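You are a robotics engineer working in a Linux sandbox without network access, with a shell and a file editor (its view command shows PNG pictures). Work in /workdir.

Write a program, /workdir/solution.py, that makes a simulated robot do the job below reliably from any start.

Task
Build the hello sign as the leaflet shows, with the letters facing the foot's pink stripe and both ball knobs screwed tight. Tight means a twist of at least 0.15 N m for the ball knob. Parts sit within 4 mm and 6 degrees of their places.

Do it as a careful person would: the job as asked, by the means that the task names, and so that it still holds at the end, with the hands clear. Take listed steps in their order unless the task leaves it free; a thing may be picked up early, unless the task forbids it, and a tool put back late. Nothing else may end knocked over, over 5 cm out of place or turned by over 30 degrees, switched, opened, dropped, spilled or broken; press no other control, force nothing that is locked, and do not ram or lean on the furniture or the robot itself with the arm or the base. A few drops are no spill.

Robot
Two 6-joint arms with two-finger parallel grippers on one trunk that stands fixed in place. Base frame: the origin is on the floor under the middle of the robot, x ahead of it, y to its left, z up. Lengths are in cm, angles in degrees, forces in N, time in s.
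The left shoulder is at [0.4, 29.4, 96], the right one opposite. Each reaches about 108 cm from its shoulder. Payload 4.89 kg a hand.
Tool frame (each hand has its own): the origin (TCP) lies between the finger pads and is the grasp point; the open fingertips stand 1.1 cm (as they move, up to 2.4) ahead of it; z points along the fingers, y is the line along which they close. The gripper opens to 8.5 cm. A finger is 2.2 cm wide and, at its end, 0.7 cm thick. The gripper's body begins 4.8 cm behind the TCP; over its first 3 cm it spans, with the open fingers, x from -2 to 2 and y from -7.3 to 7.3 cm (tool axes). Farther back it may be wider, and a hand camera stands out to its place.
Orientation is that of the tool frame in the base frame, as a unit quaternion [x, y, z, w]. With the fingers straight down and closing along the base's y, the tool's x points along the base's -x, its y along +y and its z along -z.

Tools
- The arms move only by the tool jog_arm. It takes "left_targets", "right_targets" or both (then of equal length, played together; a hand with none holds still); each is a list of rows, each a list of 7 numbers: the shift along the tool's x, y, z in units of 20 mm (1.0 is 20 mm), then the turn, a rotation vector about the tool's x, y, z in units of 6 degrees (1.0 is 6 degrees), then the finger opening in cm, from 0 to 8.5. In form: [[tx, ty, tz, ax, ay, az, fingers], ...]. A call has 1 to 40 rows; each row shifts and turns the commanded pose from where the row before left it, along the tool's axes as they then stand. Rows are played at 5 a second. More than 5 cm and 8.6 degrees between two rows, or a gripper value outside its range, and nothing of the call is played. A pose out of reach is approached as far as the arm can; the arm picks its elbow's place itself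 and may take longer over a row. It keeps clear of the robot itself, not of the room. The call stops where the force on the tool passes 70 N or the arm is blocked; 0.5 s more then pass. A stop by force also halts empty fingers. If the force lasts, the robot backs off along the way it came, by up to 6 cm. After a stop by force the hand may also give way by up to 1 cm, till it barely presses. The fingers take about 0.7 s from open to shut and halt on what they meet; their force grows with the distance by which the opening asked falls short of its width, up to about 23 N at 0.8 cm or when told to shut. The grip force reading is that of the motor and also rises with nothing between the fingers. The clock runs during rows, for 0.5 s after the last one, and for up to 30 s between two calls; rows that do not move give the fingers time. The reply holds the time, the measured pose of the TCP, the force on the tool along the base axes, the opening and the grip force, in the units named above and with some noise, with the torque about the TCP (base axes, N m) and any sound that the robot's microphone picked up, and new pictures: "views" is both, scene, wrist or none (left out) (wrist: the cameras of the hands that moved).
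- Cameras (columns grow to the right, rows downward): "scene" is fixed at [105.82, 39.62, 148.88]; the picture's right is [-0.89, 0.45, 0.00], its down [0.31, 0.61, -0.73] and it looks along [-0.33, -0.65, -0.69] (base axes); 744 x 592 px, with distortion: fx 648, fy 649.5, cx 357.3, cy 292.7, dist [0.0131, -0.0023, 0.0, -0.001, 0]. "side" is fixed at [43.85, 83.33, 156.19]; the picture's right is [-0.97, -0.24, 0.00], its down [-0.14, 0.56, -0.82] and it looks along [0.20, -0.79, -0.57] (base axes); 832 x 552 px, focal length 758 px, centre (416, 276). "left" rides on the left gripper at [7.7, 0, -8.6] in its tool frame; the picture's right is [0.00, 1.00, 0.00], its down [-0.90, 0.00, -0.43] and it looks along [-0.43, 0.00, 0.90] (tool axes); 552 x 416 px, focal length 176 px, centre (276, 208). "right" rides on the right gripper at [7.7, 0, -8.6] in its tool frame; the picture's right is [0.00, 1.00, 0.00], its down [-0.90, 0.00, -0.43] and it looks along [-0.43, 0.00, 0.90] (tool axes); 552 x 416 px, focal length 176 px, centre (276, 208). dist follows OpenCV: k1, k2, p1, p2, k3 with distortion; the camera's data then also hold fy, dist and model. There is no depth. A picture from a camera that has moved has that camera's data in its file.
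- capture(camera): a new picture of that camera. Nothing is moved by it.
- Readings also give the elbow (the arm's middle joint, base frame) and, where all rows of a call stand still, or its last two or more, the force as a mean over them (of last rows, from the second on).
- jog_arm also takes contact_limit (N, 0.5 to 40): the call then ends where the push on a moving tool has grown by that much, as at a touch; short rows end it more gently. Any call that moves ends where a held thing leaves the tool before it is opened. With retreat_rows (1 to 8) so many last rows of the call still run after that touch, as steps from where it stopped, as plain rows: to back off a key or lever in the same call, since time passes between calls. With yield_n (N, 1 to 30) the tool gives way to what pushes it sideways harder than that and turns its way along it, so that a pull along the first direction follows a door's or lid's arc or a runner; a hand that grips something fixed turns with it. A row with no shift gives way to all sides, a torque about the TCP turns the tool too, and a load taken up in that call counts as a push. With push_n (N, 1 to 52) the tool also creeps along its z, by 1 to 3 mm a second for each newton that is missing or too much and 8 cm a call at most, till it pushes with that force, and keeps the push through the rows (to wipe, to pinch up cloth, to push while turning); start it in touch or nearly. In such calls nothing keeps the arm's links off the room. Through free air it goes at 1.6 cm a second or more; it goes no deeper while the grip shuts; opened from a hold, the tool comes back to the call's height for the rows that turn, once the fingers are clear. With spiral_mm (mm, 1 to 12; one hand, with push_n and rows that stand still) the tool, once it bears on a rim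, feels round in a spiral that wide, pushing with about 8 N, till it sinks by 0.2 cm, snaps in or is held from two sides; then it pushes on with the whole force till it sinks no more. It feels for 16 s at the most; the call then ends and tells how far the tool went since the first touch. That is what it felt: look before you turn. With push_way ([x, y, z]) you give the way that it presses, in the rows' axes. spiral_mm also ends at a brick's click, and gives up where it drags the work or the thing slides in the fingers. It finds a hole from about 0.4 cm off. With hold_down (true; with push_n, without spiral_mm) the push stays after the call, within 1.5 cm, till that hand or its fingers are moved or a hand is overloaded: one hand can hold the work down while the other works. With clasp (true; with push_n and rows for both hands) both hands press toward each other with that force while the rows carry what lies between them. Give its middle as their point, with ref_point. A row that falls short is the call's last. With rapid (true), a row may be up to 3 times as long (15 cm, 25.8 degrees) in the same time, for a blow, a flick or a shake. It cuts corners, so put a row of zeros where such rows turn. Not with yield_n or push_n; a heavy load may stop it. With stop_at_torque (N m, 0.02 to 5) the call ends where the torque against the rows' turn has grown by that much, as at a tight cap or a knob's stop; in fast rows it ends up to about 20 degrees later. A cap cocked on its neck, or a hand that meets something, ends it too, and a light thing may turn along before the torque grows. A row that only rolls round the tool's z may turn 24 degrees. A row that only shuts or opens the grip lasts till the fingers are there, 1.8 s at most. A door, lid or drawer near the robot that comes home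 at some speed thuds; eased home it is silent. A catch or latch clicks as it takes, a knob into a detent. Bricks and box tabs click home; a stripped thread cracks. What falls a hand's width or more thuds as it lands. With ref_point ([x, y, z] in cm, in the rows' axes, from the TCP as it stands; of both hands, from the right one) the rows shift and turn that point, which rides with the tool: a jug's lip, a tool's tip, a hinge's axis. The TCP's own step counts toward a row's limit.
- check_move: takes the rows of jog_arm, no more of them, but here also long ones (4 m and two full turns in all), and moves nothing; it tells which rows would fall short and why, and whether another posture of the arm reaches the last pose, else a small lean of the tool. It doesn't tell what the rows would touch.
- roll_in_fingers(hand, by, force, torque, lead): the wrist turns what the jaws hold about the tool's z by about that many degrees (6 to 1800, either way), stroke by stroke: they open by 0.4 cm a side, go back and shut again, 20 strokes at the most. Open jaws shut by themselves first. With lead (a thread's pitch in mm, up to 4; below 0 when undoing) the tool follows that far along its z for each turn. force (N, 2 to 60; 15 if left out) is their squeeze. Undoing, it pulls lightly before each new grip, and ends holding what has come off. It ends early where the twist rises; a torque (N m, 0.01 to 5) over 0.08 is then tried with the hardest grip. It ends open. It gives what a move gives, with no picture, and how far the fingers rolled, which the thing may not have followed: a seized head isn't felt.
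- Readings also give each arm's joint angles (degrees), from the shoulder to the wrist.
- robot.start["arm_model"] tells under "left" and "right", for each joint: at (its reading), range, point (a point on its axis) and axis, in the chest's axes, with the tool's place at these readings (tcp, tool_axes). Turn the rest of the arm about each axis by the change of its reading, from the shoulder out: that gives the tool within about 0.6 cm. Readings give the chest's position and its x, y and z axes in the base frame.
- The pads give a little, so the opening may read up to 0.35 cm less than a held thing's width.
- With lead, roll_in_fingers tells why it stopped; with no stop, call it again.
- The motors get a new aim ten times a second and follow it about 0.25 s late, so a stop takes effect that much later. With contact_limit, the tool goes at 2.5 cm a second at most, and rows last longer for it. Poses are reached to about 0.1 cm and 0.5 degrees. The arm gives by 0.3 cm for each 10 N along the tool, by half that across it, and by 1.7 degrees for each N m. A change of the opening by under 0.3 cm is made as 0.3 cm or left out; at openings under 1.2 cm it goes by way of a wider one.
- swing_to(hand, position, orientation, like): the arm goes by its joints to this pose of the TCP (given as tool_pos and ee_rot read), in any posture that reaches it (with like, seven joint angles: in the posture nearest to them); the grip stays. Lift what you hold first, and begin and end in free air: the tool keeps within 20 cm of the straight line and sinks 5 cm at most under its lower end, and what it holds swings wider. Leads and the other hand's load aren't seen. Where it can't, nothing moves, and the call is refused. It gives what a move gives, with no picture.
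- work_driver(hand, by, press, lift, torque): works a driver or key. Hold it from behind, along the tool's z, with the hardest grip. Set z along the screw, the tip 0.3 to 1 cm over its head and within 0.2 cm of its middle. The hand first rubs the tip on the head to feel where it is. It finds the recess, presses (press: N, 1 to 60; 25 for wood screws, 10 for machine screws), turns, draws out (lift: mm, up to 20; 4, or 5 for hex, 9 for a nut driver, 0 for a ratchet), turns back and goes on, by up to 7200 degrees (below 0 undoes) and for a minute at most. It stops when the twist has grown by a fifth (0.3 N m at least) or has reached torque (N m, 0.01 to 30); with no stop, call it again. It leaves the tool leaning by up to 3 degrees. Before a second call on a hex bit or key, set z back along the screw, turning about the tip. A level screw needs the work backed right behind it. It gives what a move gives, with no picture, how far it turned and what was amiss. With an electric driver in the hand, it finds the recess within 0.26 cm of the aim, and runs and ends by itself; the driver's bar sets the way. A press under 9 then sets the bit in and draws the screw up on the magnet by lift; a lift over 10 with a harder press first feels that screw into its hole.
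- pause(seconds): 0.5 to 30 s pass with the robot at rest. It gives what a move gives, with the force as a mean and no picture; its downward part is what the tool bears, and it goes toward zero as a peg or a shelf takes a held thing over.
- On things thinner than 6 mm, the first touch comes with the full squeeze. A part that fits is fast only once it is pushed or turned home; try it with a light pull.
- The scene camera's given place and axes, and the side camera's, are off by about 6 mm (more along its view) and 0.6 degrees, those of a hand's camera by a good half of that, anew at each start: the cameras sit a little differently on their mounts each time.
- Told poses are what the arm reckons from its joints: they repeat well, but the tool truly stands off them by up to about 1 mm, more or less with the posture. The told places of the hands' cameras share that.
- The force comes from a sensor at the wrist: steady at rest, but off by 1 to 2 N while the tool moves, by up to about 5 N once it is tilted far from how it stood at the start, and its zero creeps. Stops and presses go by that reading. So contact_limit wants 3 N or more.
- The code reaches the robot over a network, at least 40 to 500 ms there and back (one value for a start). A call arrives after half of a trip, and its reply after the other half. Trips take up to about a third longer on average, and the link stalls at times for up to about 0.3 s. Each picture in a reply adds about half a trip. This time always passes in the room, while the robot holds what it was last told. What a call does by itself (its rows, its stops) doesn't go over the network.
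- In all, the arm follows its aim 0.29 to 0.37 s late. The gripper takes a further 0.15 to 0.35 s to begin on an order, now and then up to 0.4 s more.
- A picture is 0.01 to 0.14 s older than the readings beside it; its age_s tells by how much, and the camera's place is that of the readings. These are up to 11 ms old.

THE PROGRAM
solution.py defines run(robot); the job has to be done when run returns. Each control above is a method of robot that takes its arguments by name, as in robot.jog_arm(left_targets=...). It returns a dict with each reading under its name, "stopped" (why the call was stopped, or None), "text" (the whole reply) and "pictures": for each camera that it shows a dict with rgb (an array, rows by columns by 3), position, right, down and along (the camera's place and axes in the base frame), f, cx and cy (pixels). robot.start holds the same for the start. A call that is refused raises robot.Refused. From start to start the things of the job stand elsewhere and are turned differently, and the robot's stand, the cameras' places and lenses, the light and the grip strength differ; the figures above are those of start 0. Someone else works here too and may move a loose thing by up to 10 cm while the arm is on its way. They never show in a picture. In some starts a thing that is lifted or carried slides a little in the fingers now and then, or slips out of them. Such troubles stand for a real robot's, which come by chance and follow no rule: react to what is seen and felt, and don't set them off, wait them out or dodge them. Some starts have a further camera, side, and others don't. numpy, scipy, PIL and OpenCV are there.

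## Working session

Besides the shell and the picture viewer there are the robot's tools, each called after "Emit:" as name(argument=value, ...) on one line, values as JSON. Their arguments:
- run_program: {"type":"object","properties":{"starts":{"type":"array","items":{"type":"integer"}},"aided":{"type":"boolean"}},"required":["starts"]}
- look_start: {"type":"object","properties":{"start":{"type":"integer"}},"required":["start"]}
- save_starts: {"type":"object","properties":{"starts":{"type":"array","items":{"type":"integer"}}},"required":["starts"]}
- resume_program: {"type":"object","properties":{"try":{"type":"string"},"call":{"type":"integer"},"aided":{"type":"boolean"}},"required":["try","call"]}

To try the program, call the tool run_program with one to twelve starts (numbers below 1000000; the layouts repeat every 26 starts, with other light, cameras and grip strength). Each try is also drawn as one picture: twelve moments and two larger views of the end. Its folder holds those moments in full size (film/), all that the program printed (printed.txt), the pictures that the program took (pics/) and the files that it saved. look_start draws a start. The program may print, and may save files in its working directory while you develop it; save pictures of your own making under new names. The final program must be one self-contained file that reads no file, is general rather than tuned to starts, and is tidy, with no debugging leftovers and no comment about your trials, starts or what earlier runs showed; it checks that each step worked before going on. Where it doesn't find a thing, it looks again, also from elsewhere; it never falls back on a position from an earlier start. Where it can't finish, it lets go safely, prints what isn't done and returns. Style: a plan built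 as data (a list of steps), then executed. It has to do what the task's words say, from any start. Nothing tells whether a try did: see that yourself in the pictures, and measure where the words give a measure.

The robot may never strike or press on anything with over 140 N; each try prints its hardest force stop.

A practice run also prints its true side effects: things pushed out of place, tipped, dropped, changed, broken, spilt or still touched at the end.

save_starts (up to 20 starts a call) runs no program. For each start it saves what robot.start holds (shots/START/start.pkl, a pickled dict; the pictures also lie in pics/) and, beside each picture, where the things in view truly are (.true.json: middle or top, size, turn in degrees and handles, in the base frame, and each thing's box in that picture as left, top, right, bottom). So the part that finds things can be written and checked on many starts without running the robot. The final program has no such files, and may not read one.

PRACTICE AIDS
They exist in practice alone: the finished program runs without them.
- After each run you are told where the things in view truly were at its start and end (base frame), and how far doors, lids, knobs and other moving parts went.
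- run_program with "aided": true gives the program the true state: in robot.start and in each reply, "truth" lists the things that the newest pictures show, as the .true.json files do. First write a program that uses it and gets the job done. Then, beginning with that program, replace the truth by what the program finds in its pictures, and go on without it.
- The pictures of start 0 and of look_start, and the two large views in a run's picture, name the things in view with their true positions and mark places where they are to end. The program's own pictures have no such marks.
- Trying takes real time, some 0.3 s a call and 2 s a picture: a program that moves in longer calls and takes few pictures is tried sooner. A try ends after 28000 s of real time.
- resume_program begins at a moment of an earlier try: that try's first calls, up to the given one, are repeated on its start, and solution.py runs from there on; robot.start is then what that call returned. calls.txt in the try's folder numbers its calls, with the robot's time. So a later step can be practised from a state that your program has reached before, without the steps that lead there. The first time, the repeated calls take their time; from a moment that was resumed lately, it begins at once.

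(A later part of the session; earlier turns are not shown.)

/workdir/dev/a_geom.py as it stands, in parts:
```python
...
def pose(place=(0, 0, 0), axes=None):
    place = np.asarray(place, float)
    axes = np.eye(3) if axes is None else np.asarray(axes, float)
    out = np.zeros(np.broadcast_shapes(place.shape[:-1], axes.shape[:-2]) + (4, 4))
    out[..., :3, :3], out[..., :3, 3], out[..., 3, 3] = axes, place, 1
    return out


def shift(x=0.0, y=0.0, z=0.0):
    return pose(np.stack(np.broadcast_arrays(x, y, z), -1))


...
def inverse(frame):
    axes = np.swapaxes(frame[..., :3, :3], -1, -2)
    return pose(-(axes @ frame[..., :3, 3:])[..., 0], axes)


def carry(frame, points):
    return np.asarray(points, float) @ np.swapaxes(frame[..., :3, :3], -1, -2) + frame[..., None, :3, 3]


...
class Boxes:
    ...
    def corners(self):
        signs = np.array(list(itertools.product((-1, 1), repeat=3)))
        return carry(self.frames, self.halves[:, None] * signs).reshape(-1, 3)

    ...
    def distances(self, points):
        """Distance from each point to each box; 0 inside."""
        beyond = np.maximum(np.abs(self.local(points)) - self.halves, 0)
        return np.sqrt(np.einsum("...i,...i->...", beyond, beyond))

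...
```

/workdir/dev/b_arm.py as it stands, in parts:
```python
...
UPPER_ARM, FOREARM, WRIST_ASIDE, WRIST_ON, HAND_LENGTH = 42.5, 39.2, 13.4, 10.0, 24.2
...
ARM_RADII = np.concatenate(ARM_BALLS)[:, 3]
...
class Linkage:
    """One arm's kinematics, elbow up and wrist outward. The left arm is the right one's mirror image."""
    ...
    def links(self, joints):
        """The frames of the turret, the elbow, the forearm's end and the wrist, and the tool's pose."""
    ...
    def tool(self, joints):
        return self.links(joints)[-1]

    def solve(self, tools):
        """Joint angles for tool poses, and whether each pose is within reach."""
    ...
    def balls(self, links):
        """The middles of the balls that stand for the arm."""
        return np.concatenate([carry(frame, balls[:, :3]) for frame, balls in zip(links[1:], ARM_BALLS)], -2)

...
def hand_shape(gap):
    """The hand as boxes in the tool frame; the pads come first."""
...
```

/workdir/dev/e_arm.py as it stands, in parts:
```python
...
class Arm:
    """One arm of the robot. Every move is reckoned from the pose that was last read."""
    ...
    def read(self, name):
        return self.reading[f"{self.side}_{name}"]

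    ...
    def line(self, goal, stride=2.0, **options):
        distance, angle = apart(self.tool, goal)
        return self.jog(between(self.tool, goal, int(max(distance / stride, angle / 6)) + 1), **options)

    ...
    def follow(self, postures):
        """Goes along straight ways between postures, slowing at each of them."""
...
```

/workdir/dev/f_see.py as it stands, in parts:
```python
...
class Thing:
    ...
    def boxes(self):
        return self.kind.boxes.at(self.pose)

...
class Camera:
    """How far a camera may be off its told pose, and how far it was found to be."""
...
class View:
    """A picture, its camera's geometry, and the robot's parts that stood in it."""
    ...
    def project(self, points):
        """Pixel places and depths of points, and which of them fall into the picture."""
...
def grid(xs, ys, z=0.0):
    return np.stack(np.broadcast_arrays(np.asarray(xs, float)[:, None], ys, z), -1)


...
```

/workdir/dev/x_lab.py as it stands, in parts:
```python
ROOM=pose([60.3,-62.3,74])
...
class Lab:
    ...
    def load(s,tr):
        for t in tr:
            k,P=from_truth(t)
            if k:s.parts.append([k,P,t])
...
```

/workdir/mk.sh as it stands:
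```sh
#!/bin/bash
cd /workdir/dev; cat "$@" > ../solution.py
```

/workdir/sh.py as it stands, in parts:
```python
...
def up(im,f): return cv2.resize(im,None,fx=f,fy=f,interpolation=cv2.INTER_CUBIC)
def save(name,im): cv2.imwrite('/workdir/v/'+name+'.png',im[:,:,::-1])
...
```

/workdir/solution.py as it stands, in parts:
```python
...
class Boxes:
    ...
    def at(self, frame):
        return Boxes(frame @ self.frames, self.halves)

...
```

View /workdir/v/a.png

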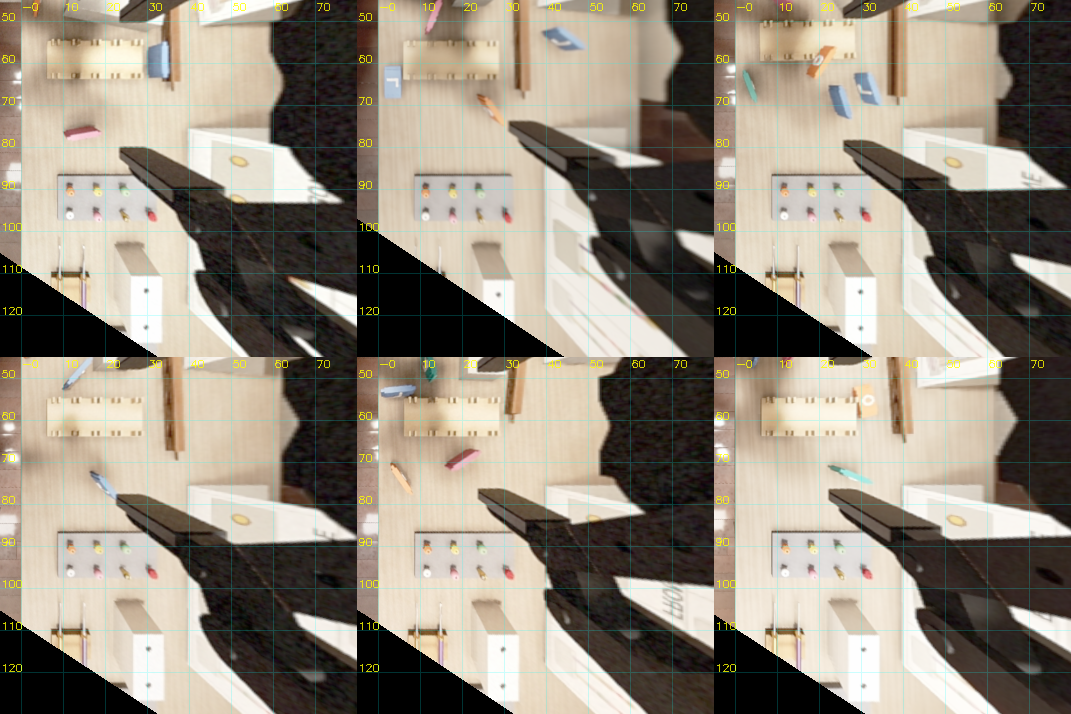

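```bash
cd /workdir && cat runs/016_start0/printed.txt | cut -c1-200 | tail -40; tail -5 runs/016_start0/calls.txt | cut -c1-200; cat > t14.py <<'E'
exec(open('lib.py').read())
P=pickle.load(open('runs/016_start0/paths.pkl','rb'));st=pickle.load(open('shots/0/start.pkl','rb'));L=Linkage('right',st)
T=pose([60.47,-63.41,74]);leaf=pickle.load(open('v/cal26.pkl','rb'))[0][1][1]
for i,p in enumerate(P):
    if p[5] is None:continue
    q=np.vstack([np.linspace(a,b,60) for a,b in zip(p[5],p[5][1:])]);lk=L.links(q);b=L.balls(lk)
    d=b[...,1]-ARM_RADII+63.41;k=np.unravel_index(d.argmin(),d.shape)
    dl=LEAFLET.boxes.at(leaf).distances(b)[...,0]-ARM_RADII
    hc=np.array([hand_shape(round(float(p[2]),1)).at(t).corners()[:,1].min() for t in lk[-1]])+63.41
    print(i,'wall',d.min().round(1),k,'hand',hc.min().round(1),'leaf',dl.min().round(1),'table',(b[...,2]-ARM_RADII-74).min().round(1),p[5][-1])
E
python3 t14.py
```

```text
tile moves 6 cost 1.842411052482691 last True plan s 0.2888188362121582 tool z [ 0.26 -0.   -0.97] [-0.13  0.22 -0.97]
took tile [90.75 -3.48 77.11] F [-0.2   0.21  1.26] gap 7.45 t 25.7 
lowered, short by 0.03 [71.46  6.43 77.07] F [0.  0.  0.4] gap 7.45 t 39.2 stopped in row 3 (ri
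post moves 40 cost 12.141004359832449 last False plan s 0.10648608207702637 tool z [ 0.28 -0.   -0.96] [ 0.  0. -1.]
took post [94.12 -7.38 77.47] F [-0.39 -0.29  2.18] gap 2.07 t 59.4 stopped in row 1 (ri
lowered, short by 1.00 [ 87.29 -45.53  77.66] F [-0.1 -0.6  0.3] gap 2.01 t 72.8 stopped in row 2 (ri
post moves 16 cost 3.076392641152118 last True plan s 0.021061420440673828 tool z [-0.25 -0.43 -0.87] [-0.18  0.85 -0.5 ]
took post [ 87.8  -44.72  76.94] F [-0.18 -1.51  0.64] gap 2.01 t 97.0 
lowered, short by 0.08 [ 85.23 -17.42  89.66] F [-0.8  1.3  0. ] gap 2.01 t 113.0 stopped in row 9 (ri
    post ([85.0, -15.8, 87.0], -168.0, 0, [74.6, 99.3])
post moves 2 cost 10.698291026740423 last False plan s 0.08628606796264648 tool z [ 0. -0. -1.] [ 0.  0. -1.]
took post [ 95.54 -43.59  76.7 ] F [-0.22 -0.36  0.35] gap 2.01 t 133.9 
TROUBLE the arm did not get through (stopped in row 12 (right hand): the held thing left the tool; the commanded pose is now the measured one)
[[  0.8   -0.     0.6   85.97]
 [  0.6    0.    -0.8  -38.34]
 [  0.     1.     0.    75.2 ]
 [  0.     0.     0.     1.  ]]
post moves 40 cost 19.12913338859233 last False plan s 0.15236496925354004 tool z [ 0. -0. -1.] [-0. -0. -1.]
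took post [ 89.62 -43.16  76.72] F [-0.34 -0.03  0.51] gap 2.01 t 159.8 
lowered, short by 0.07 [ 92.28 -39.06  76.73] F [ 0.1 -0.9  2.5] gap 2.01 t 170.2 
post moves 8 cost 10.761633388592253 last False plan s 0.09683918952941895 tool z [-0. -0. -1.] [ 0.  0. -1.]
took post [ 88.31 -46.03  76.62] F [-0.07 -0.15  0.83] gap 2.01 t 194.0 
lowered, short by -0.07 [ 89.29 -45.26  76.59] F [-0.2  0.2  1.9] gap 2.01 t 208.4 
post moves 3 cost 2.530791026740486 last True plan s 0.013067483901977539 tool z [-0.   -0.71 -0.71] [ 0.15 -0.69 -0.71]
took post [ 89.31 -43.73  76.7 ] F [-0.28 -1.27  2.03] gap 2.01 t 234.3 
lowered, short by 3.55 [ 76.86 -15.96  93.68] F [ 0.7 -1.4  1.7] gap 2.01 t 251.4 stopped in row 4 (ri
Traceback (most recent call last):
  File "solution.py", line 762, in run
    s.lower(T,w);free=[i for i in free if apart(seats[i],p[1])[0]>1];s.tell('post','grooved post',p[1][:3,3]+12*Z)
    ~~~~~~~^^^^^
  File "solution.py", line 745, in lower
    assert a.tool[2,3]-T[2,3]<1
           ^^^^^^^^^^^^^^^^^^^^
AssertionError
154 247.8 s jog_arm
155 248.8 s jog_arm
156 249.8 s jog_arm
157 249.9 s capture
158 251.4 s jog_arm
0 wall 2.6 (np.int64(5), np.int64(12)) hand 9.6 leaf 22.5 table 17.4 [ 17.62  64.42  43.47 122.14  94.74  18.03]
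1 wall 25.8 (np.int64(59), np.int64(5)) hand 52.8 leaf 19.8 table 13.9 [ 22.55  55.68  61.96 115.65  75.13 -97.71]
2 wall 24.7 (np.int64(119), np.int64(5)) hand 46.1 leaf 18.8 table 17.4 [ 14.55  66.68  39.14 121.27  94.24 -75.03]
3 wall 0.2 (np.int64(179), np.int64(12)) hand 8.0 leaf 15.6 table 13.9 [-12.01  56.22  60.73 116.94  90.   -72.01]
4 wall 0.1 (np.int64(0), np.int64(12)) hand 8.5 leaf 12.2 table 15.3 [ -2.41  70.48  28.12  83.63 116.3  121.11]
5 wall 4.2 (np.int64(119), np.int64(12)) hand 16.0 leaf 11.6 table 12.3 [-6.44 56.91 45.64 73.83 34.76 56.31]
6 wall 1.6 (np.int64(119), np.int64(12)) hand 14.3 leaf 10.4 table 17.7 [-9.62 69.19 29.22 98.4  90.   80.38]
7 wall 0.3 (np.int64(119), np.int64(12)) hand 8.1 leaf 8.7 table 14.1 [ -11.54   59.11   54.89  114.     90.   -101.54]
8 wall 2.2 (np.int64(119), np.int64(12)) hand 11.3 leaf 15.6 table 17.7 [-10.02  57.26  53.07 110.33  90.    42.98]
9 wall 2.2 (np.int64(0), np.int64(12)) hand 14.8 leaf 11.7 table 14.0 [ -7.03  64.07  44.86 108.93  90.   112.97]
10 wall -0.3 (np.int64(119), np.int64(12)) hand 8.2 leaf 13.5 table 17.6 [-12.18  55.41  56.7  112.11  90.   -72.18]
11 wall -0.3 (np.int64(0), np.int64(12)) hand 8.1 leaf 13.9 table 14.2 [-11.54  59.11  54.89 114.    90.    78.46]
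12 wall 0.2 (np.int64(0), np.int64(12)) hand 12.4 leaf 13.9 table 12.0 [  3.48  65.21  49.17 110.9  134.89 -85.08]
13 wall 7.3 (np.int64(59), np.int64(12)) hand 11.3 leaf 12.6 table 9.7 [ 22.79  47.31  59.79  96.49 134.   105.09]
```

```bash
cd /workdir && grep -h -o "\['[^]]*hardest[^]]*\]" runs/*/log.txt | sort | uniq -c | sort -rn | head -5; python3 - <<'E'
import pickle
S=pickle.load(open('runs/016_start0/shots.pkl','rb'))
for s in S:
    t=s['r']['text'];print(s['name'],s['r']['t'],[l for l in t.split('\n') if 'hardest' in l or 'press' in l])
print(S[3]['r']['text'])
E
```

```text
    466 ['stops so far: 1, the hardest at 70 N']
    199 ['hardest press of base, trunk or arm so far: 62 N', 'stops so far: 1, the hardest at 70 N']
     36 ['hardest press of base, trunk or arm so far: 67 N', 'stops so far: 1, the hardest at 70 N']
      1 ['hardest press of base, trunk or arm so far: 51 N', 'stops so far: 1, the hardest at 70 N']
      1 ['hardest press of base, trunk or arm so far: 36 N', 'stops so far: 1, the hardest at 70 N']
pre 17.3 []
above 37.1 []
pre 52.3 []
above 71.4 ['stops so far: 1, the hardest at 70 N']
pre 89.0 ['stops so far: 1, the hardest at 70 N']
above 109.8 ['stops so far: 1, the hardest at 70 N']
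pre 125.9 ['stops so far: 1, the hardest at 70 N']
lost 142.2 ['stops so far: 1, the hardest at 70 N']
pre 152.0 ['stops so far: 1, the hardest at 70 N']
above 168.5 ['stops so far: 1, the hardest at 70 N']
pre 186.3 ['stops so far: 1, the hardest at 70 N']
above 206.7 ['stops so far: 1, the hardest at 70 N']
pre 226.4 ['stops so far: 1, the hardest at 70 N']
above 249.8 ['stops so far: 1, the hardest at 70 N']
t: 71.4
left_tool_pos: [33.77, 28.69, 112.02]
left_ee_rot: [-0.204, 0.979, -0.001, -0.001]
left_contact_force: [0.0, 0.4, -0.1]
left_wrist_torque: [-0.06, 0.01, -0.01]
left_finger_gap: 8.53
left_grasp_force: 0.0
left_joint angles: [-0.2, -30.0, 0.0, 115.0, 84.9, 89.9, 23.4]
left_elbow: [-15.32, 41.21, 132.82]
right_tool_pos: [87.33, -45.47, 77.67]
right_ee_rot: [-0.5, 0.866, 0.001, 0.002]
right_contact_force: [-3.5, 3.3, 12.0]
right_wrist_torque: [0.18, -0.05, 0.01]
right_finger_gap: 2.01
right_grasp_force: 23.1
right_joint angles: [-12.0, 56.3, 0.0, 60.7, 117.0, 89.7, -72.0]
right_elbow: [40.71, -48.7, 119.59]
right joints allow a turn about the tool's z of: [240.0, -100.0]
chest position: [-0.04, 0.05, 95.99]
chest axes: [[1.0, 0.0, 0.0004], [0.0, 1.0, -0.0003], [-0.0004, 0.0003, 1.0]]
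stops so far: 1, the hardest at 70 N
```

```bash
cd /workdir && for r in runs/0{17,18,19,20,21,22,23,24,25,26}_start0; do [ -f $r/log.txt ] && { echo $r $(wc -l < $r/log.txt); awk '{s=$0; sub(/.*\[.hardest press/,"",s); if ($0 ~ /hardest press/ && s!=p) print substr($0,1,150), s; p=s}' $r/log.txt | head -5; }; done; sed -n 25,50p runs/016_start0/calls.txt | tr '\n' ';'
```

```text
runs/017_start0 226
runs/018_start0 250
runs/019_start0 12
runs/020_start0 0
runs/021_start0 0
runs/022_start0 83
31 jog_arm jog<line<settle<take<move 1 {} 687.6 [82.97, -43.7, 77.19] [-0.4, -0.2, 1.2] 3.88 None ['hardest press of base, trunk or arm so far: 36 N',  of base, trunk or arm so far: 36 N', 'stops so far: 1, the hardest at 70 N']
32 jog_arm jog<line<settle<take<move 1 {} 688.6 [83.04, -43.63, 77.26] [-0.2, -0.3, 0.9] 3.88 None ['hardest press of base, trunk or arm so far: 51 N'  of base, trunk or arm so far: 51 N', 'stops so far: 1, the hardest at 70 N']
33 jog_arm jog<line<settle<take<move 1 {} 689.5 [82.99, -43.58, 77.25] [-0.2, -0.8, 0.3] 3.88 None ['hardest press of base, trunk or arm so far: 67 N'  of base, trunk or arm so far: 67 N', 'stops so far: 1, the hardest at 70 N']
46 jog_arm jog<line<lower<move<run 3 {'contact_limit': 4} 711.7 [76.38, -31.38, 77.3] [-0.1, -0.4, 2.1] 2.72 stopped in row 3 (right hand): the force   of base, trunk or arm so far: 67 N', 'stops so far: 1, the hardest at 70 N']
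56 jog_arm jog<line<take<move<run 3 {'contact_limit': 8} 726.7 [77.28, -32.37, 77.67] [-0.5, -0.7, 0.9] 3.88 None ['hardest press of base, trunk or ar  of base, trunk or arm so far: 67 N', 'stops so far: 1, the hardest at 70 N']
runs/023_start0 156
runs/024_start0 116
1 jog_arm jog<line<scan<run<<module> 1 {} 746.4 [85.22, -15.87, 103.06] [-0.1, -0.1, -0.6] 2.65 None ['hardest press of base, trunk or arm so far: 62   of base, trunk or arm so far: 62 N', 'stops so far: 1, the hardest at 70 N']
40 jog_arm jog<line<scan<run<<module> 1 {} 791.5 [85.18, -15.64, 103.13] [0.1, -1.3, -1.3] 2.58 None ['hardest press of base, trunk or arm so far: 62   of base, trunk or arm so far: 62 N', 'stops so far: 1, the hardest at 70 N']
77 jog_arm jog<line<scan<run<<module> 1 {} 838.1 [85.19, -15.55, 103.1] [0.1, -1.3, -1.0] 2.58 None ['hardest press of base, trunk or arm so far: 62 N  of base, trunk or arm so far: 62 N', 'stops so far: 1, the hardest at 70 N']
runs/025_start0 19
1 jog_arm jog<line<run<<module><_run_code 1 {} 775.7 [85.52, -15.71, 102.39] [-0.4, -1.0, 3.1] 2.58 None ['hardest press of base, trunk or arm so far:  of base, trunk or arm so far: 62 N', 'stops so far: 1, the hardest at 70 N']
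4 roll_in_fingers run<<module><_run_code<_run_module_as_main 0 {'hand': 'right', 'by': 720, 'force': 15, 'lead': 1.0, 'torque': 0.25} 829.3 [85.39, -1  of base, trunk or arm so far: 62 N', 'stops so far: 1, the hardest at 70 N']
8 roll_in_fingers run<<module><_run_code<_run_module_as_main 0 {'hand': 'right', 'by': 720, 'force': 15, 'lead': 1.0, 'torque': 0.25} 882.8 [85.36, -1  of base, trunk or arm so far: 62 N', 'stops so far: 1, the hardest at 70 N']
12 roll_in_fingers run<<module><_run_code<_run_module_as_main 0 {'hand': 'right', 'by': 720, 'force': 15, 'lead': 1.0, 'torque': 0.25} 938.1 [85.33, -  of base, trunk or arm so far: 62 N', 'stops so far: 1, the hardest at 70 N']
16 roll_in_fingers run<<module><_run_code<_run_module_as_main 0 {'hand': 'right', 'by': 720, 'force': 15, 'lead': 1.0, 'torque': 0.25} 952.4 [85.34, -  of base, trunk or arm so far: 62 N', 'stops so far: 1, the hardest at 70 N']
runs/026_start0 112
1 jog_arm jog<line<run<<module><_run_code 3 {} 954.7 [85.31, -15.7, 106.94] [-1.3, -0.2, -0.3] 3.91 None ['hardest press of base, trunk or arm so far:  of base, trunk or arm so far: 62 N', 'stops so far: 1, the hardest at 70 N']
9 jog_arm jog<line<take<move<run 3 {'contact_limit': 8} 968.0 [66.1, -34.85, 85.18] [-0.8, -1.0, 1.2] 3.6 None ['hardest press of base, trunk or arm s  of base, trunk or arm so far: 62 N', 'stops so far: 1, the hardest at 70 N']
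19 jog_arm jog<line<hop<run<<module> 1 {} 980.4 [72.87, -20.48, 88.94] [-0.7, 0.0, 0.7] 2.35 None ['hardest press of base, trunk or arm so far: 62 N',  of base, trunk or arm so far: 62 N', 'stops so far: 1, the hardest at 70 N']
30 jog_arm jog<stay<grip<take<move 3 {} 994.2 [70.57, -20.98, 89.47] [-0.5, 0.2, 0.2] 1.84 None ['hardest press of base, trunk or arm so far: 62 N', '  of base, trunk or arm so far: 62 N', 'stops so far: 1, the hardest at 70 N']
35 jog_arm jog<line<take<move<run 3 {'contact_limit': 8} 1004.4 [68.35, -40.77, 83.25] [-1.8, -0.9, -0.1] 1.84 None ['hardest press of base, trunk or   of base, trunk or arm so far: 62 N', 'stops so far: 1, the hardest at 70 N']
25 47.3 s jog_arm;26 49.2 s jog_arm;27 50.2 s jog_arm;28 51.3 s jog_arm;29 52.3 s jog_arm;30 52.5 s capture;31 55.1 s jog_arm;32 56.2 s jog_arm;33 57.2 s jog_arm;34 58.2 s jog_arm;35 59.4 s jog_arm;36 61.0 s jog_arm;37 62.9 s jog_arm;38 66.7 s jog_arm;39 68.3 s jog_arm;40 69.3 s jog_arm;41 70.3 s jog_arm;42 71.4 s jog_arm;43 71.6 s capture;44 72.8 s jog_arm;45 74.6 s jog_arm;46 76.0 s jog_arm;47 77.5 s jog_arm;48 82.9 s jog_arm;49 85.9 s jog_arm;50 87.0 s jog_arm;
```

```bash
cd /workdir && sed -n 24,36p runs/022_start0/log.txt | cut -c1-260; grep -n "hardest at" runs/017_start0/log.txt | head -2 | cut -c1-250;  grep -n "hardest at" runs/018_start0/log.txt | head -1 | cut -c1-250; sed -n 33,43p runs/017_start0/log.txt | cut -c1-330; cat > t14.py <<'E'
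exec(open('lib.py').read())
P=pickle.load(open('runs/022_start0/paths.pkl','rb'));st=pickle.load(open('shots/0/start.pkl','rb'));L=Linkage('right',st)
leaf=pickle.load(open('v/cal26.pkl','rb'))[0][1][1]
for i,p in enumerate(P):
    if p[5] is None:continue
    q=p[5][-1:];lk=L.links(q);T=lk[-1][0]@shift(z=4.5);q2=L.solve(T)[0];b=L.balls(L.links(q2))
    d=b[...,1]-ARM_RADII+63.41
    print(i,q2,T[:3,3],T[:3,2],'wall',d.min().round(1),d.argmin(),'table',(b[...,2]-ARM_RADII-74).min().round(1))
    if 82<T[0,3]<84:print(b)
E
python3 t14.py
```

```text
24 jog_arm jog<follow<travel<take<move 24 {} 677.9 [82.67, -42.34, 83.2] [-0.2, -0.8, 0.6] 3.88 None ['stops so far: 1, the hardest at 70 N']
25 jog_arm jog<follow<travel<take<move 10 {} 680.7 [81.98, -41.96, 81.03] [0.8, -0.9, 1.1] 3.88 None ['stops so far: 1, the hardest at 70 N']
26 jog_arm jog<line<settle<travel<take 1 {} 681.7 [81.94, -42.06, 81.02] [-0.4, -0.8, 0.8] 3.88 None ['stops so far: 1, the hardest at 70 N']
27 jog_arm jog<line<settle<travel<take 1 {} 682.7 [81.98, -41.98, 81.03] [-0.1, -1.1, 0.8] 3.88 None ['stops so far: 1, the hardest at 70 N']
28 jog_arm jog<line<settle<travel<take 1 {} 683.7 [81.99, -41.98, 81.03] [-0.1, -0.7, 1.1] 3.88 None ['stops so far: 1, the hardest at 70 N']
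29 capture cap<take<move<run<<module> 0 {'camera': 'right'} None None None None None []
30 jog_arm jog<line<take<move<run 3 {'contact_limit': 8} 686.6 [83.02, -43.59, 77.36] [0.1, -0.7, 0.9] 3.88 None ['stops so far: 1, the hardest at 70 N']
31 jog_arm jog<line<settle<take<move 1 {} 687.6 [82.97, -43.7, 77.19] [-0.4, -0.2, 1.2] 3.88 None ['hardest press of base, trunk or arm so far: 36 N', 'stops so far: 1, the hardest at 70 N']
32 jog_arm jog<line<settle<take<move 1 {} 688.6 [83.04, -43.63, 77.26] [-0.2, -0.3, 0.9] 3.88 None ['hardest press of base, trunk or arm so far: 51 N', 'stops so far: 1, the hardest at 70 N']
33 jog_arm jog<line<settle<take<move 1 {} 689.5 [82.99, -43.58, 77.25] [-0.2, -0.8, 0.3] 3.88 None ['hardest press of base, trunk or arm so far: 67 N', 'stops so far: 1, the hardest at 70 N']
34 jog_arm jog<stay<grip<take<move 3 {} 691.5 [82.98, -43.61, 77.23] [0.3, 0.0, 2.6] 2.72 None ['hardest press of base, trunk or arm so far: 67 N', 'stops so far: 1, the hardest at 70 N']
35 jog_arm jog<line<take<move<run 1 {} 692.5 [82.78, -43.72, 77.24] [3.1, 0.2, 8.2] 2.72 None ['hardest press of base, trunk or arm so far: 67 N', 'stops so far: 1, the hardest at 70 N']
36 jog_arm jog<follow<travel<move<run 9 {} 695.4 [80.15, -41.0, 83.5] [0.2, -0.9, -0.2] 2.72 None ['hardest press of base, trunk or arm so far: 67 N', 'stops so far: 1, the hardest at 70 N']
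1:1 jog_arm jog<line<scan<run<<module> 1 {} 252.4 [76.57, -16.15, 94.03] [-0.3, -1.6, 0.4] 2.01 None ['stops so far: 1, the hardest at 70 N']
2:2 jog_arm jog<line<settle<scan<run 1 {} 253.4 [76.6, -16.28, 94.05] [-0.1, -0.6, 0.8] 2.01 None ['stops so far: 1, the hardest at 70 N']
1:1 jog_arm jog<line<hop<run<<module> 1 {} 252.4 [76.88, -15.96, 94.09] [-0.4, -1.4, 0.3] 2.01 None ['stops so far: 1, the hardest at 70 N']
33 jog_arm jog<line<settle<scan<run 1 {} 288.5 [77.16, -16.18, 94.05] [-0.2, -1.2, 0.7] 2.01 None ['stops so far: 1, the hardest at 70 N']
34 jog_arm jog<line<settle<scan<run 1 {} 289.5 [77.09, -16.12, 94.03] [0.0, -1.0, 1.2] 2.01 None ['stops so far: 1, the hardest at 70 N']
35 jog_arm jog<line<scan<run<<module> 6 {'contact_limit': 3} 291.3 [77.1, -16.12, 93.73] [-0.3, -1.4, 1.6] 2.01 stopped in row 6 (right hand): the force on the tool changed by as much as was asked; the commanded pose now lies on the row's line, as far along as the tool got ['stops so far: 1, the hardest at 70 N']
36 jog_arm jog<line<scan<run<<module> 1 {} 292.3 [77.09, -16.13, 94.0] [-0.2, -0.8, 1.0] 2.01 None ['stops so far: 1, the hardest at 70 N']
37 capture tell<run<<module><_run_code<_run_module_as_main 0 {'camera': 'scene'} None None None None None []
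38 capture tell<run<<module><_run_code<_run_module_as_main 0 {'camera': 'side'} None None None None None []
39 jog_arm jog<line<scan<run<<module> 1 {} 293.9 [76.62, -16.14, 94.07] [0.5, -1.2, 0.7] 2.01 None ['stops so far: 1, the hardest at 70 N']
40 jog_arm jog<line<settle<scan<run 1 {} 294.9 [76.54, -16.11, 94.04] [0.6, -0.7, 0.5] 2.01 None ['stops so far: 1, the hardest at 70 N']
41 jog_arm jog<line<settle<scan<run 1 {} 296.1 [76.66, -16.14, 94.05] [0.2, -1.1, 0.8] 2.01 None ['stops so far: 1, the hardest at 70 N']
42 jog_arm jog<line<settle<scan<run 1 {} 297.1 [76.53, -16.09, 94.11] [0.4, -1.1, 0.7] 2.01 None ['stops so far: 1, the hardest at 70 N']
43 jog_arm jog<line<scan<run<<module> 7 {'contact_limit': 3} 298.9 [76.61, -16.17, 93.75] [-0.2, -1.2, 2.0] 2.01 stopped in row 5 (right hand): the force on the tool changed by as much as was asked; the commanded pose now lies on the row's line, as far along as the tool got ['stops so far: 1, the hardest at 70 N']
0 [ -7.11  43.03  88.8  131.25 101.58 168.17] [ 74.5  -41.9   77.11] [-0.03 -0.2  -0.98] wall 7.6 12 table 13.3
1 [ -12.32   53.49   73.94  129.39   87.84 -143.2 ] [ 83.41 -44.22  73.63] [ 0.04  0.03 -1.  ] wall 0.9 12 table 10.1
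[[ 21.11 -31.14 105.21]
 [ 28.18 -32.69 110.57]
 [ 35.25 -34.23 115.92]
 [ 42.57 -34.6  121.28]
 [ 40.65 -43.39 121.28]
 [ 39.37 -49.26 121.28]
 [ 46.66 -50.13 115.69]
 [ 50.54 -50.98 112.65]
 [ 54.42 -51.82 109.61]
 [ 58.3  -52.67 106.57]
 [ 62.18 -53.52 103.53]
 [ 66.06 -54.36 100.49]
 [ 69.36 -57.85  97.45]
 [ 70.43 -52.96  97.45]
 [ 71.49 -48.08  97.45]
 [ 70.69 -42.38  97.38]
 [ 74.6  -43.23  97.52]
 [ 78.5  -44.08  97.66]
 [ 82.32 -45.    99.89]
 [ 82.5  -44.87  95.6 ]
 [ 82.67 -44.75  91.6 ]
 [ 82.79 -44.66  88.61]]
2 [ -4.99  50.28  82.95 148.19 110.26  52.32] [ 82.93 -43.65  76.96] [ 0.21 -0.37 -0.91] wall 9.4 12 table 12.1
[[ 19.08 -29.26 105.9 ]
 [ 25.97 -29.86 111.65]
 [ 32.87 -30.47 117.4 ]
 [ 39.87 -29.87 123.15]
 [ 39.09 -38.84 123.15]
 [ 38.56 -44.82 123.15]
 [ 45.3  -44.7  116.85]
 [ 48.93 -45.02 113.43]
 [ 52.56 -45.34 110.  ]
 [ 56.19 -45.65 106.58]
 [ 59.82 -45.97 103.15]
 [ 63.45 -46.29  99.73]
 [ 66.85 -49.29  96.31]
 [ 67.28 -44.31  96.31]
 [ 67.72 -39.33  96.31]
 [ 66.26 -33.78  95.79]
 [ 70.11 -34.12  96.82]
 [ 73.96 -34.46  97.86]
 [ 77.37 -34.03 100.79]
 [ 78.28 -35.6   96.9 ]
 [ 79.12 -37.06  93.27]
 [ 79.76 -38.16  90.55]]
3 [   7.44   56.51   95.51  188.02  127.39 -140.11] [ 78.78 -33.78  75.15] [ 0.54 -0.54 -0.64] wall 19.5 5 table 4.9
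4 [  -3.01   44.76   83.53  128.29   90.   -138.01] [ 77.3  -32.3   77.67] [ 0.  0. -1.] wall 11.6 12 table 14.2
5 [ 9.11 51.43 37.14 88.56 90.   -2.89] [ 85.25 -15.7   99.27] [-0.  0. -1.] wall 20.2 5 table 25.5
```

```bash
cd /workdir && grep -n "689.5 s" runs/022_start0/calls.txt; cat > solution.py <<'E'
import cv2
def run(robot):
    print({k:v for k,v in robot.start.items() if k.startswith('right')})
    for c in('scene','side','left'):
        cv2.imwrite(f'my_{c}.png',robot.capture(camera=c)['pictures'][c]['rgb'][:,:,::-1])
E
```

```text
441:441 689.5 s jog_arm
```

Emit:
resume_program(try="022_start0", call=441)

```text
start 0: the program ran to its end; ended at 690 s after 3 calls; force stops 0; side effects: sg red is still touched; picture: runs/029_start0/film.png
truly, at the start (base frame, cm): sign foot middle [81.0, -16.6, 76.0], turned 12.0 degrees; grooved post middle [94.7, -9.1, 75.2], turned 179.0 degrees; grooved post middle [95.5, -41.9, 75.2], turned 0.0 degrees; letter tile middle [64.5, -18.0, 75.9], turned 99.0 degrees; letter tile middle [67.3, -27.7, 75.9], turned 105.0 degrees; letter tile middle [91.1, -3.5, 75.9], turned 89.0 degrees; letter tile middle [80.2, -28.1, 75.9], turned -84.0 degrees; letter tile middle [74.1, 12.6, 75.9], turned 170.0 degrees; top rail middle [86.7, -31.2, 74.6], turned 79.0 degrees; heart topper middle [68.5, -52.1, 78.3], turned -82.0 degrees; wooden tulip middle [67.9, -46.5, 82.3], turned -82.0 degrees; wooden tulip middle [66.3, -35.6, 79.8], turned -82.0 degrees; wooden tulip middle [67.0, -41.1, 81.1], turned -82.0 degrees; ball knob middle [78.0, -48.2, 75.3], turned 141.0 degrees; ball knob middle [76.3, -39.8, 75.3], turned -51.0 degrees; tile holder middle [77.5, -4.0, 75.1], turned -90.0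 degrees
truly, at the end (base frame, cm): sign foot middle [81.0, -16.6, 76.0], turned 12.0 degrees; grooved post middle [85.0, -15.8, 87.0], turned -168.0 degrees; grooved post middle [77.1, -17.4, 87.0], turned 12.0 degrees; letter tile middle [81.0, -16.7, 79.9], turned 12.0 degrees; letter tile middle [81.0, -16.7, 83.7], turned 12.0 degrees; letter tile middle [81.0, -16.7, 87.5], turned 12.0 degrees; letter tile middle [81.1, -16.6, 91.3], turned 12.0 degrees; letter tile middle [81.0, -16.7, 95.1], turned 12.0 degrees; top rail middle [81.0, -16.5, 97.7], turned 12.0 degrees; heart topper middle [68.5, -52.1, 78.3], turned -82.0 degrees; wooden tulip middle [68.0, -46.5, 82.3], turned -83.0 degrees; wooden tulip middle [66.3, -35.6, 79.8], turned -82.0 degrees; wooden tulip middle [67.0, -41.2, 81.0], turned -82.0 degrees; ball knob middle [75.7, -49.8, 75.3], turned -151.0 degrees; ball knob middle [83.8, -44.4, 75.3], turned -176.0 degrees; tulip block middle [67.4, -44.0, 75.6], turned -82.0 degrees
{'right_tool_pos': [82.99, -43.6, 77.26], 'right_ee_rot': [0.487, 0.846, -0.107, 0.19], 'right_contact_force': [-0.2, -0.8, 0.3], 'right_wrist_torque': [0.11, -0.03, 0.03], 'right_finger_gap': 3.88, 'right_grasp_force': 0.0, 'right_joint angles': [-5.0, 50.3, 0.0, 82.8, 148.3, 110.2, 52.1], 'right_elbow': [38.6, -44.09, 123.09], "right joints allow a turn about the tool's z of": [120.0, -220.0]}
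```

```bash
cd /workdir && ls runs/029_start0 runs/029_start0/pics; cat > t15.py <<'E'
exec(open('lib.py').read())
st=pickle.load(open('shots/0/start.pkl','rb'));L=Linkage('right',st)
q=np.array([-5.0, 50.3, 82.8, 148.3, 110.2, 52.1]);lk=L.links(q)
top=np.array([[67.95,-46.5,90.]])
for n,f in zip(('turret','elbow','end','wrist','tool'),lk):print(n,carry(inverse(f),top))
ims=[]
for c in('scene','side'):
    im=cv2.imread(f'runs/029_start0/my_{c}.png')[:,:,::-1];v=View(dict(st['pictures'][c],rgb=im),Camera(None),NOTHING)
    p=v.project(top)[0][0];f=4;r=130
    I=sh.up(np.uint8(255*(im/255)**.6),f).copy()
    for b,R in zip(L.balls(lk),ARM_RADII):
        px,d,_=v.project(b[None]);cv2.circle(I,tuple(((px[0]+.5)*f).astype(int)),int(R*v.focal[0]/d[0]*f),(0,255,0),1)
    cv2.circle(I,tuple(((p+.5)*f).astype(int)),4,(255,255,0),-1)
    I=cv2.copyMakeBorder(I,600,600,600,600,0);x,y=(p*f+600).astype(int);ims.append(I[y-400:y+200,x-300:x+300])
sh.save('a',sh.grid(ims,2))
E
python3 t15.py
```

```text
runs/029_start0:
calls.txt
film
film.png
my_left.png
my_scene.png
my_side.png
pics
printed.txt
solution.py

runs/029_start0/pics:
495_scene.json
495_scene.png
496_side.json
496_side.png
497_left.json
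497_left.png
turret [[62.11  0.89 -5.99]]
elbow [[44.28  0.89  1.46]]
end [[4.1  0.89 4.92]]
wrist [[-10.91 -12.51  -6.34]]
tool [[ -0.84 -14.48 -13.93]]
```

View /workdir/v/a.png

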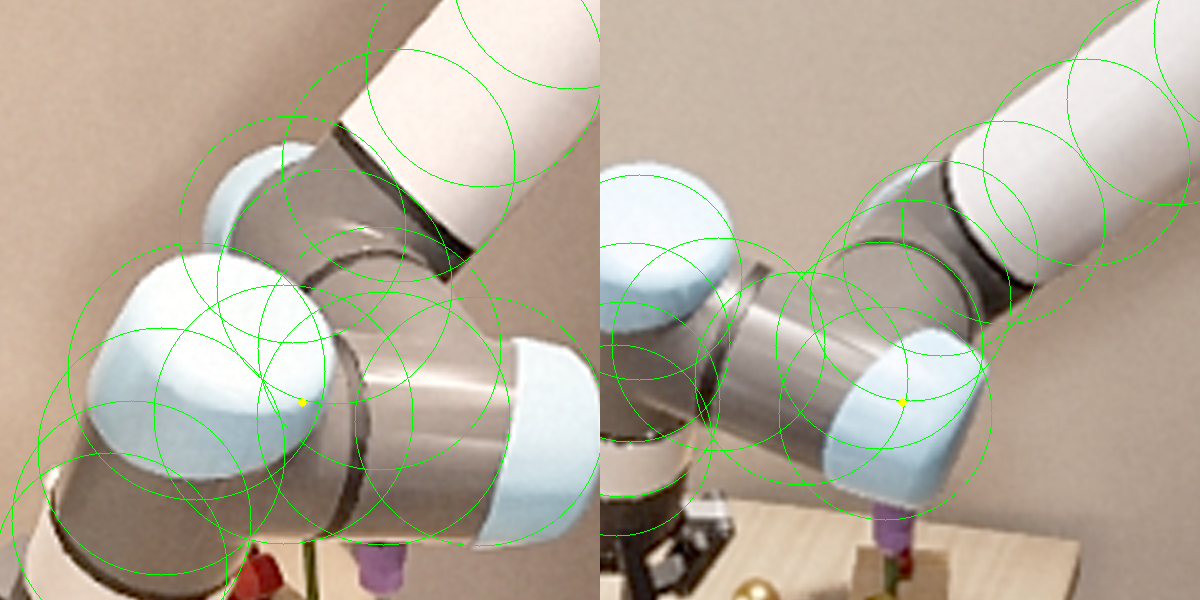

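```bash
cd /workdir
cat > dev/x10.py <<'E'

def run(robot):
    a=Arm(robot,'right');L=a.linkage;P=np.array([67.95,-46.5,90.]);np.set_printoptions(precision=2,suppress=True)
    def posture(s,y,h,pitch=-60):
        d=P-L.base;out=np.sqrt(d[0]**2+d[1]**2-y*y);q1=np.degrees(np.arctan2(d[1],d[0])-np.arctan2(y,out))
        far,high=out+s,d[2]+h;e=np.arccos((far**2+high**2-42.5**2-39.2**2)/(2*42.5*39.2));sh=np.arctan2(far,high)-np.arctan2(39.2*np.sin(e),42.5+39.2*np.cos(e))
        return np.array([q1,np.degrees(sh),np.degrees(e),np.degrees(sh+e)-pitch,90,0])
    a.line(shift(z=8)@a.tool);a.follow([a.joints,posture(0,0,14)])
    for s,y in [(0,.7),(-2,.7),(-4,.7),(-6,.7),(2,.7),(4,.7),(7,.7),(11,.7),(0,-2),(0,-4),(0,-6),(7,-2),(7,-4)]:
        top=9.5+max(s,0)*1.1;a.follow([a.joints,posture(s,y,top+1)]);hit=None
        for h in np.arange(top,top-8,-.2):
            T=L.tool(posture(s,y,h));a.line(T);q=a.joints;lk=L.links(q);lag=lk[2][2,3]-90-h
            if lag>.3 or a.reading['stopped']:hit=h;break
        tr=[t['centre'] for t in robot.capture(camera='scene')['truth']+robot.capture(camera='side')['truth'] if t['name']=='wooden tulip' and t['size'][2]>15]
        print(s,y,'h',hit,'lag %.2f'%lag,carry(inverse(lk[2]),P[None])[0],tr[:1],[l[-12:] for l in a.reading['text'].split('\n') if 'press' in l])
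        a.follow([a.joints,posture(s,y,top+1)])
E
./mk.sh a_geom.py b_arm.py e_arm.py x10.py
```

```text
(no output)
```

Emit:
run_program(starts=[0], aided=true)

```text
start 0: the program ran to its end; ended at 477 s after 464 calls; force stops 0; side effects: none; picture: runs/030_start0/film.png
truly, at the start (base frame, cm): sign foot middle [81.0, -16.6, 76.0], turned 12.0 degrees; grooved post middle [94.7, -9.1, 75.2], turned 179.0 degrees; grooved post middle [95.5, -41.9, 75.2], turned 0.0 degrees; letter tile middle [64.5, -18.0, 75.9], turned 99.0 degrees; letter tile middle [67.3, -27.7, 75.9], turned 105.0 degrees; letter tile middle [91.1, -3.5, 75.9], turned 89.0 degrees; letter tile middle [80.2, -28.1, 75.9], turned -84.0 degrees; letter tile middle [74.1, 12.6, 75.9], turned 170.0 degrees; top rail middle [86.7, -31.2, 74.6], turned 79.0 degrees; heart topper middle [68.5, -52.1, 78.3], turned -82.0 degrees; wooden tulip middle [67.9, -46.5, 82.3], turned -82.0 degrees; wooden tulip middle [66.3, -35.6, 79.8], turned -82.0 degrees; wooden tulip middle [67.0, -41.1, 81.1], turned -82.0 degrees; ball knob middle [78.0, -48.2, 75.3], turned 141.0 degrees; ball knob middle [76.3, -39.8, 75.3], turned -51.0 degrees; tile holder middle [77.5, -4.0, 75.1], turned -90.0 degrees
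truly, at the end (base frame, cm): sign foot middle [81.0, -16.6, 76.0], turned 12.0 degrees; grooved post middle [94.7, -9.1, 75.2], turned 179.0 degrees; grooved post middle [95.5, -41.9, 75.2], turned 0.0 degrees; letter tile middle [64.5, -18.0, 75.9], turned 99.0 degrees; letter tile middle [67.3, -27.7, 75.9], turned 105.0 degrees; letter tile middle [91.1, -3.5, 75.9], turned 89.0 degrees; letter tile middle [80.2, -28.1, 75.9], turned -84.0 degrees; letter tile middle [74.1, 12.6, 75.9], turned 170.0 degrees; top rail middle [86.7, -31.2, 74.6], turned 79.0 degrees; heart topper middle [68.4, -52.9, 78.3], turned -82.0 degrees; wooden tulip middle [67.6, -47.6, 82.3], turned -67.0 degrees; wooden tulip middle [66.0, -36.6, 79.8], turned -84.0 degrees; wooden tulip middle [66.9, -41.6, 81.1], turned -84.0 degrees; ball knob middle [78.0, -48.2, 75.3], turned 141.0 degrees; ball knob middle [76.3, -39.8, 75.3], turned -51.0 degrees; leaflet middle [110.2, -33.9, 87.3], turned -95.0 degrees
0 0.7 h 6.100000000000012 lag 0.35 [4.86 0.78 4.24] [[68.0, -46.4, 82.3]] ['so far: 48 N']
-2 0.7 h 6.100000000000012 lag 0.33 [3.33 0.67 5.8 ] [[68.1, -46.5, 82.3]] ['so far: 50 N']
-4 0.7 h 5.7000000000000135 lag 0.33 [1.24 0.78 7.09] [[67.6, -46.7, 82.3]] ['so far: 61 N']
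-6 0.7 h None lag -0.03 [-3.86  0.67  4.94] [[68.6, -46.5, 82.4]] ['so far: 61 N']
2 0.7 h 5.90000000000002 lag 0.34 [6.15 0.67 2.36] [[68.1, -46.6, 82.3]] ['so far: 61 N']
4 0.7 h None lag 0.21 [7.45 0.67 0.65] [[68.2, -46.6, 82.3]] ['so far: 61 N']
7 0.7 h None lag -0.08 [11.57  0.78 -1.19] [[68.2, -46.6, 82.3]] ['so far: 61 N']
11 0.7 h None lag 0.10 [16.91  0.56 -5.44] [[68.2, -46.6, 82.3]] ['so far: 61 N']
0 -2 h 5.7000000000000135 lag 0.31 [ 4.52 -1.93  3.96] [[68.2, -46.6, 82.3]] ['so far: 61 N']
0 -4 h 3.5000000000000213 lag 0.35 [ 2.81 -3.99  2.64] [[67.6, -47.6, 82.3]] ['so far: 62 N']
0 -6 h 3.1000000000000227 lag 1.83 [ 3.85 -6.15  3.1 ] [[67.6, -47.6, 82.3]] ['so far: 78 N']
7 -2 h None lag 0.04 [11.68 -2.04 -1.17] [[67.6, -47.6, 82.3]] ['so far: 78 N']
7 -4 h None lag -0.14 [11.57 -3.99 -1.28] [[67.6, -47.6, 82.3]] ['so far: 78 N']
```

```bash
cd /workdir && cat > dev/x10.py <<'E'

def run(robot):
    a=Arm(robot,'left');L=a.linkage;np.set_printoptions(precision=2,suppress=True)
    def posture(P,h,pitch,q5=90,q6=0):
        d=carry(inverse(L.mirror),np.array([P],float))[0];y=13.4;out=np.sqrt(d[0]**2+d[1]**2-y*y);q1=np.degrees(np.arctan2(d[1],d[0])-np.arctan2(y,out))
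        far,high=out,d[2]+h;e=np.arccos((far**2+high**2-42.5**2-39.2**2)/(2*42.5*39.2));sh=np.arctan2(far,high)-np.arctan2(39.2*np.sin(e),42.5+39.2*np.cos(e))
        return np.array([q1,np.degrees(sh),np.degrees(e),np.degrees(sh+e)-pitch,q5,q6])
    a.line(shift(z=8)@a.tool)
    for P,pitch,top,q6 in [((62,2,74),70,18.5,0),((62,75,74),-90,9,0),((62,75,74),-50,9,0)]:
        a.follow([a.joints,posture(P,32,0),posture(P,25,pitch,90,q6)]);robot.capture(camera='side');a.follow([a.joints,posture(P,top+1,pitch,90,q6)]);hit=None
        for h in np.arange(top,top-6,-.2):
            T=L.tool(posture(P,h,pitch,90,q6));a.line(T);q=a.joints;lk=L.links(q);lag=lk[2][2,3]-74-h
            if lag>.3 or a.reading['stopped']:hit=h;break
        print(P,pitch,'h',hit,'lag %.2f'%lag,'end',lk[2][:3,3],'wrist',lk[3][:3,3],'tool',a.tool[:3,3],a.force,[l[-12:] for l in a.reading['text'].split('\n') if 'press' in l])
        a.follow([a.joints,posture(P,25,pitch,90,q6),posture(P,32,0)])
E
./mk.sh a_geom.py b_arm.py e_arm.py x10.py; python3 - <<'E'
exec(open('/workdir/lib.py').read())
st=pickle.load(open('/workdir/shots/0/start.pkl','rb'));L=Linkage('left',st)
src=open('/workdir/dev/x10.py').read();import textwrap
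exec(textwrap.dedent(src[src.index('    def posture'):src.index('    a.line(shift(z=8)')]))
for P,pitch,top in [((62,2,74),70,18.5),((62,75,74),-90,9),((62,75,74),-50,9)]:
    q=posture(P,top-4,pitch);lk=L.links(q);print(q,lk[2][:3,3],lk[3][:3,3],lk[4][:3,3],lk[4][:3,0])
E
```

```text
[24.33 64.1  67.56 61.66 90.    0.  ] [67.52 14.21 88.5 ] [65.12  0.59 79.1 ] [44.4   9.96 70.83] [-0.31  0.14  0.94]
[-42.39  70.3   72.73 233.03  90.     0.  ] [52.97 84.9  79.  ] [62. 75. 89.] [79.87 91.31 89.  ] [-0. -0. -1.]
[-42.39  70.3   72.73 193.03  90.     0.  ] [52.97 84.9  79.  ] [66.75 79.33 86.66] [80.44 91.83 71.1 ] [-0.47 -0.43 -0.77]
```

```bash
cd /workdir && sed -i 's/\[((62,2,74),70,18.5,0),((62,75,74),-90,9,0),((62,75,74),-50,9,0)\]/[((62,2,74),90,18.5,0),((62,75,74),-90,9,150)]/' dev/x10.py && ./mk.sh a_geom.py b_arm.py e_arm.py x10.py
```

```text
(no output)
```

Emit:
run_program(starts=[0])

```text
start 0: the program ran to its end; ended at 91 s after 59 calls; force stops 0; side effects: none; picture: runs/031_start0/film.png
truly, at the start (base frame, cm): sign foot middle [81.0, -16.6, 76.0], turned 12.0 degrees; grooved post middle [94.7, -9.1, 75.2], turned 179.0 degrees; grooved post middle [95.5, -41.9, 75.2], turned 0.0 degrees; letter tile middle [64.5, -18.0, 75.9], turned 99.0 degrees; letter tile middle [67.3, -27.7, 75.9], turned 105.0 degrees; letter tile middle [91.1, -3.5, 75.9], turned 89.0 degrees; letter tile middle [80.2, -28.1, 75.9], turned -84.0 degrees; letter tile middle [74.1, 12.6, 75.9], turned 170.0 degrees; top rail middle [86.7, -31.2, 74.6], turned 79.0 degrees; heart topper middle [68.5, -52.1, 78.3], turned -82.0 degrees; wooden tulip middle [67.9, -46.5, 82.3], turned -82.0 degrees; wooden tulip middle [66.3, -35.6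, 79.8], turned -82.0 degrees; wooden tulip middle [67.0, -41.1, 81.1], turned -82.0 degrees; ball knob middle [78.0, -48.2, 75.3], turned 141.0 degrees; ball knob middle [76.3, -39.8, 75.3], turned -51.0 degrees; tile holder middle [77.5, -4.0, 75.1], turned -90.0 degrees
truly, at the end (base frame, cm): sign foot middle [81.0, -16.6, 76.0], turned 12.0 degrees; grooved post middle [94.7, -9.1, 75.2], turned 179.0 degrees; grooved post middle [95.5, -41.9, 75.2], turned 0.0 degrees; letter tile middle [64.5, -18.0, 75.9], turned 99.0 degrees; letter tile middle [67.3, -27.7, 75.9], turned 105.0 degrees; letter tile middle [91.1, -3.5, 75.9], turned 89.0 degrees; letter tile middle [80.2, -28.1, 75.9], turned -84.0 degrees; letter tile middle [74.1, 12.6, 75.9], turned 170.0 degrees; top rail middle [86.7, -31.2, 74.6], turned 79.0 degrees; heart topper middle [68.5, -52.1, 78.3], turned -82.0 degrees; wooden tulip middle [67.9, -46.5, 82.3], turned -82.0 degrees; wooden tulip middle [66.3, -35.6, 79.8], turned -82.0 degrees; wooden tulip middle [67.0, -41.1, 81.1], turned -82.0 degrees; ball knob middle [78.0, -48.2, 75.3], turned 141.0 degrees; ball knob middle [76.3, -39.8, 75.3], turned -51.0 degrees; bead board middle [80.5, 64.0, 75.1], turned -90.0 degrees
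(62, 2, 74) 90 h 13.500000000000018 lag 0.39 end [67.71 14.17 87.89] wrist [62.24  1.93 77.89] tool [40.09 11.88 77.81] [-0.5 -0.1 -1.5] ['so far: 62 N']
(62, 75, 74) -90 h 5.2000000000000135 lag 1.31 end [53.2  84.98 80.51] wrist [62.16 75.02 90.51] tool [79.95 91.42 90.76] [-0.1 -2.6 -1.2] ['so far: 62 N']
```

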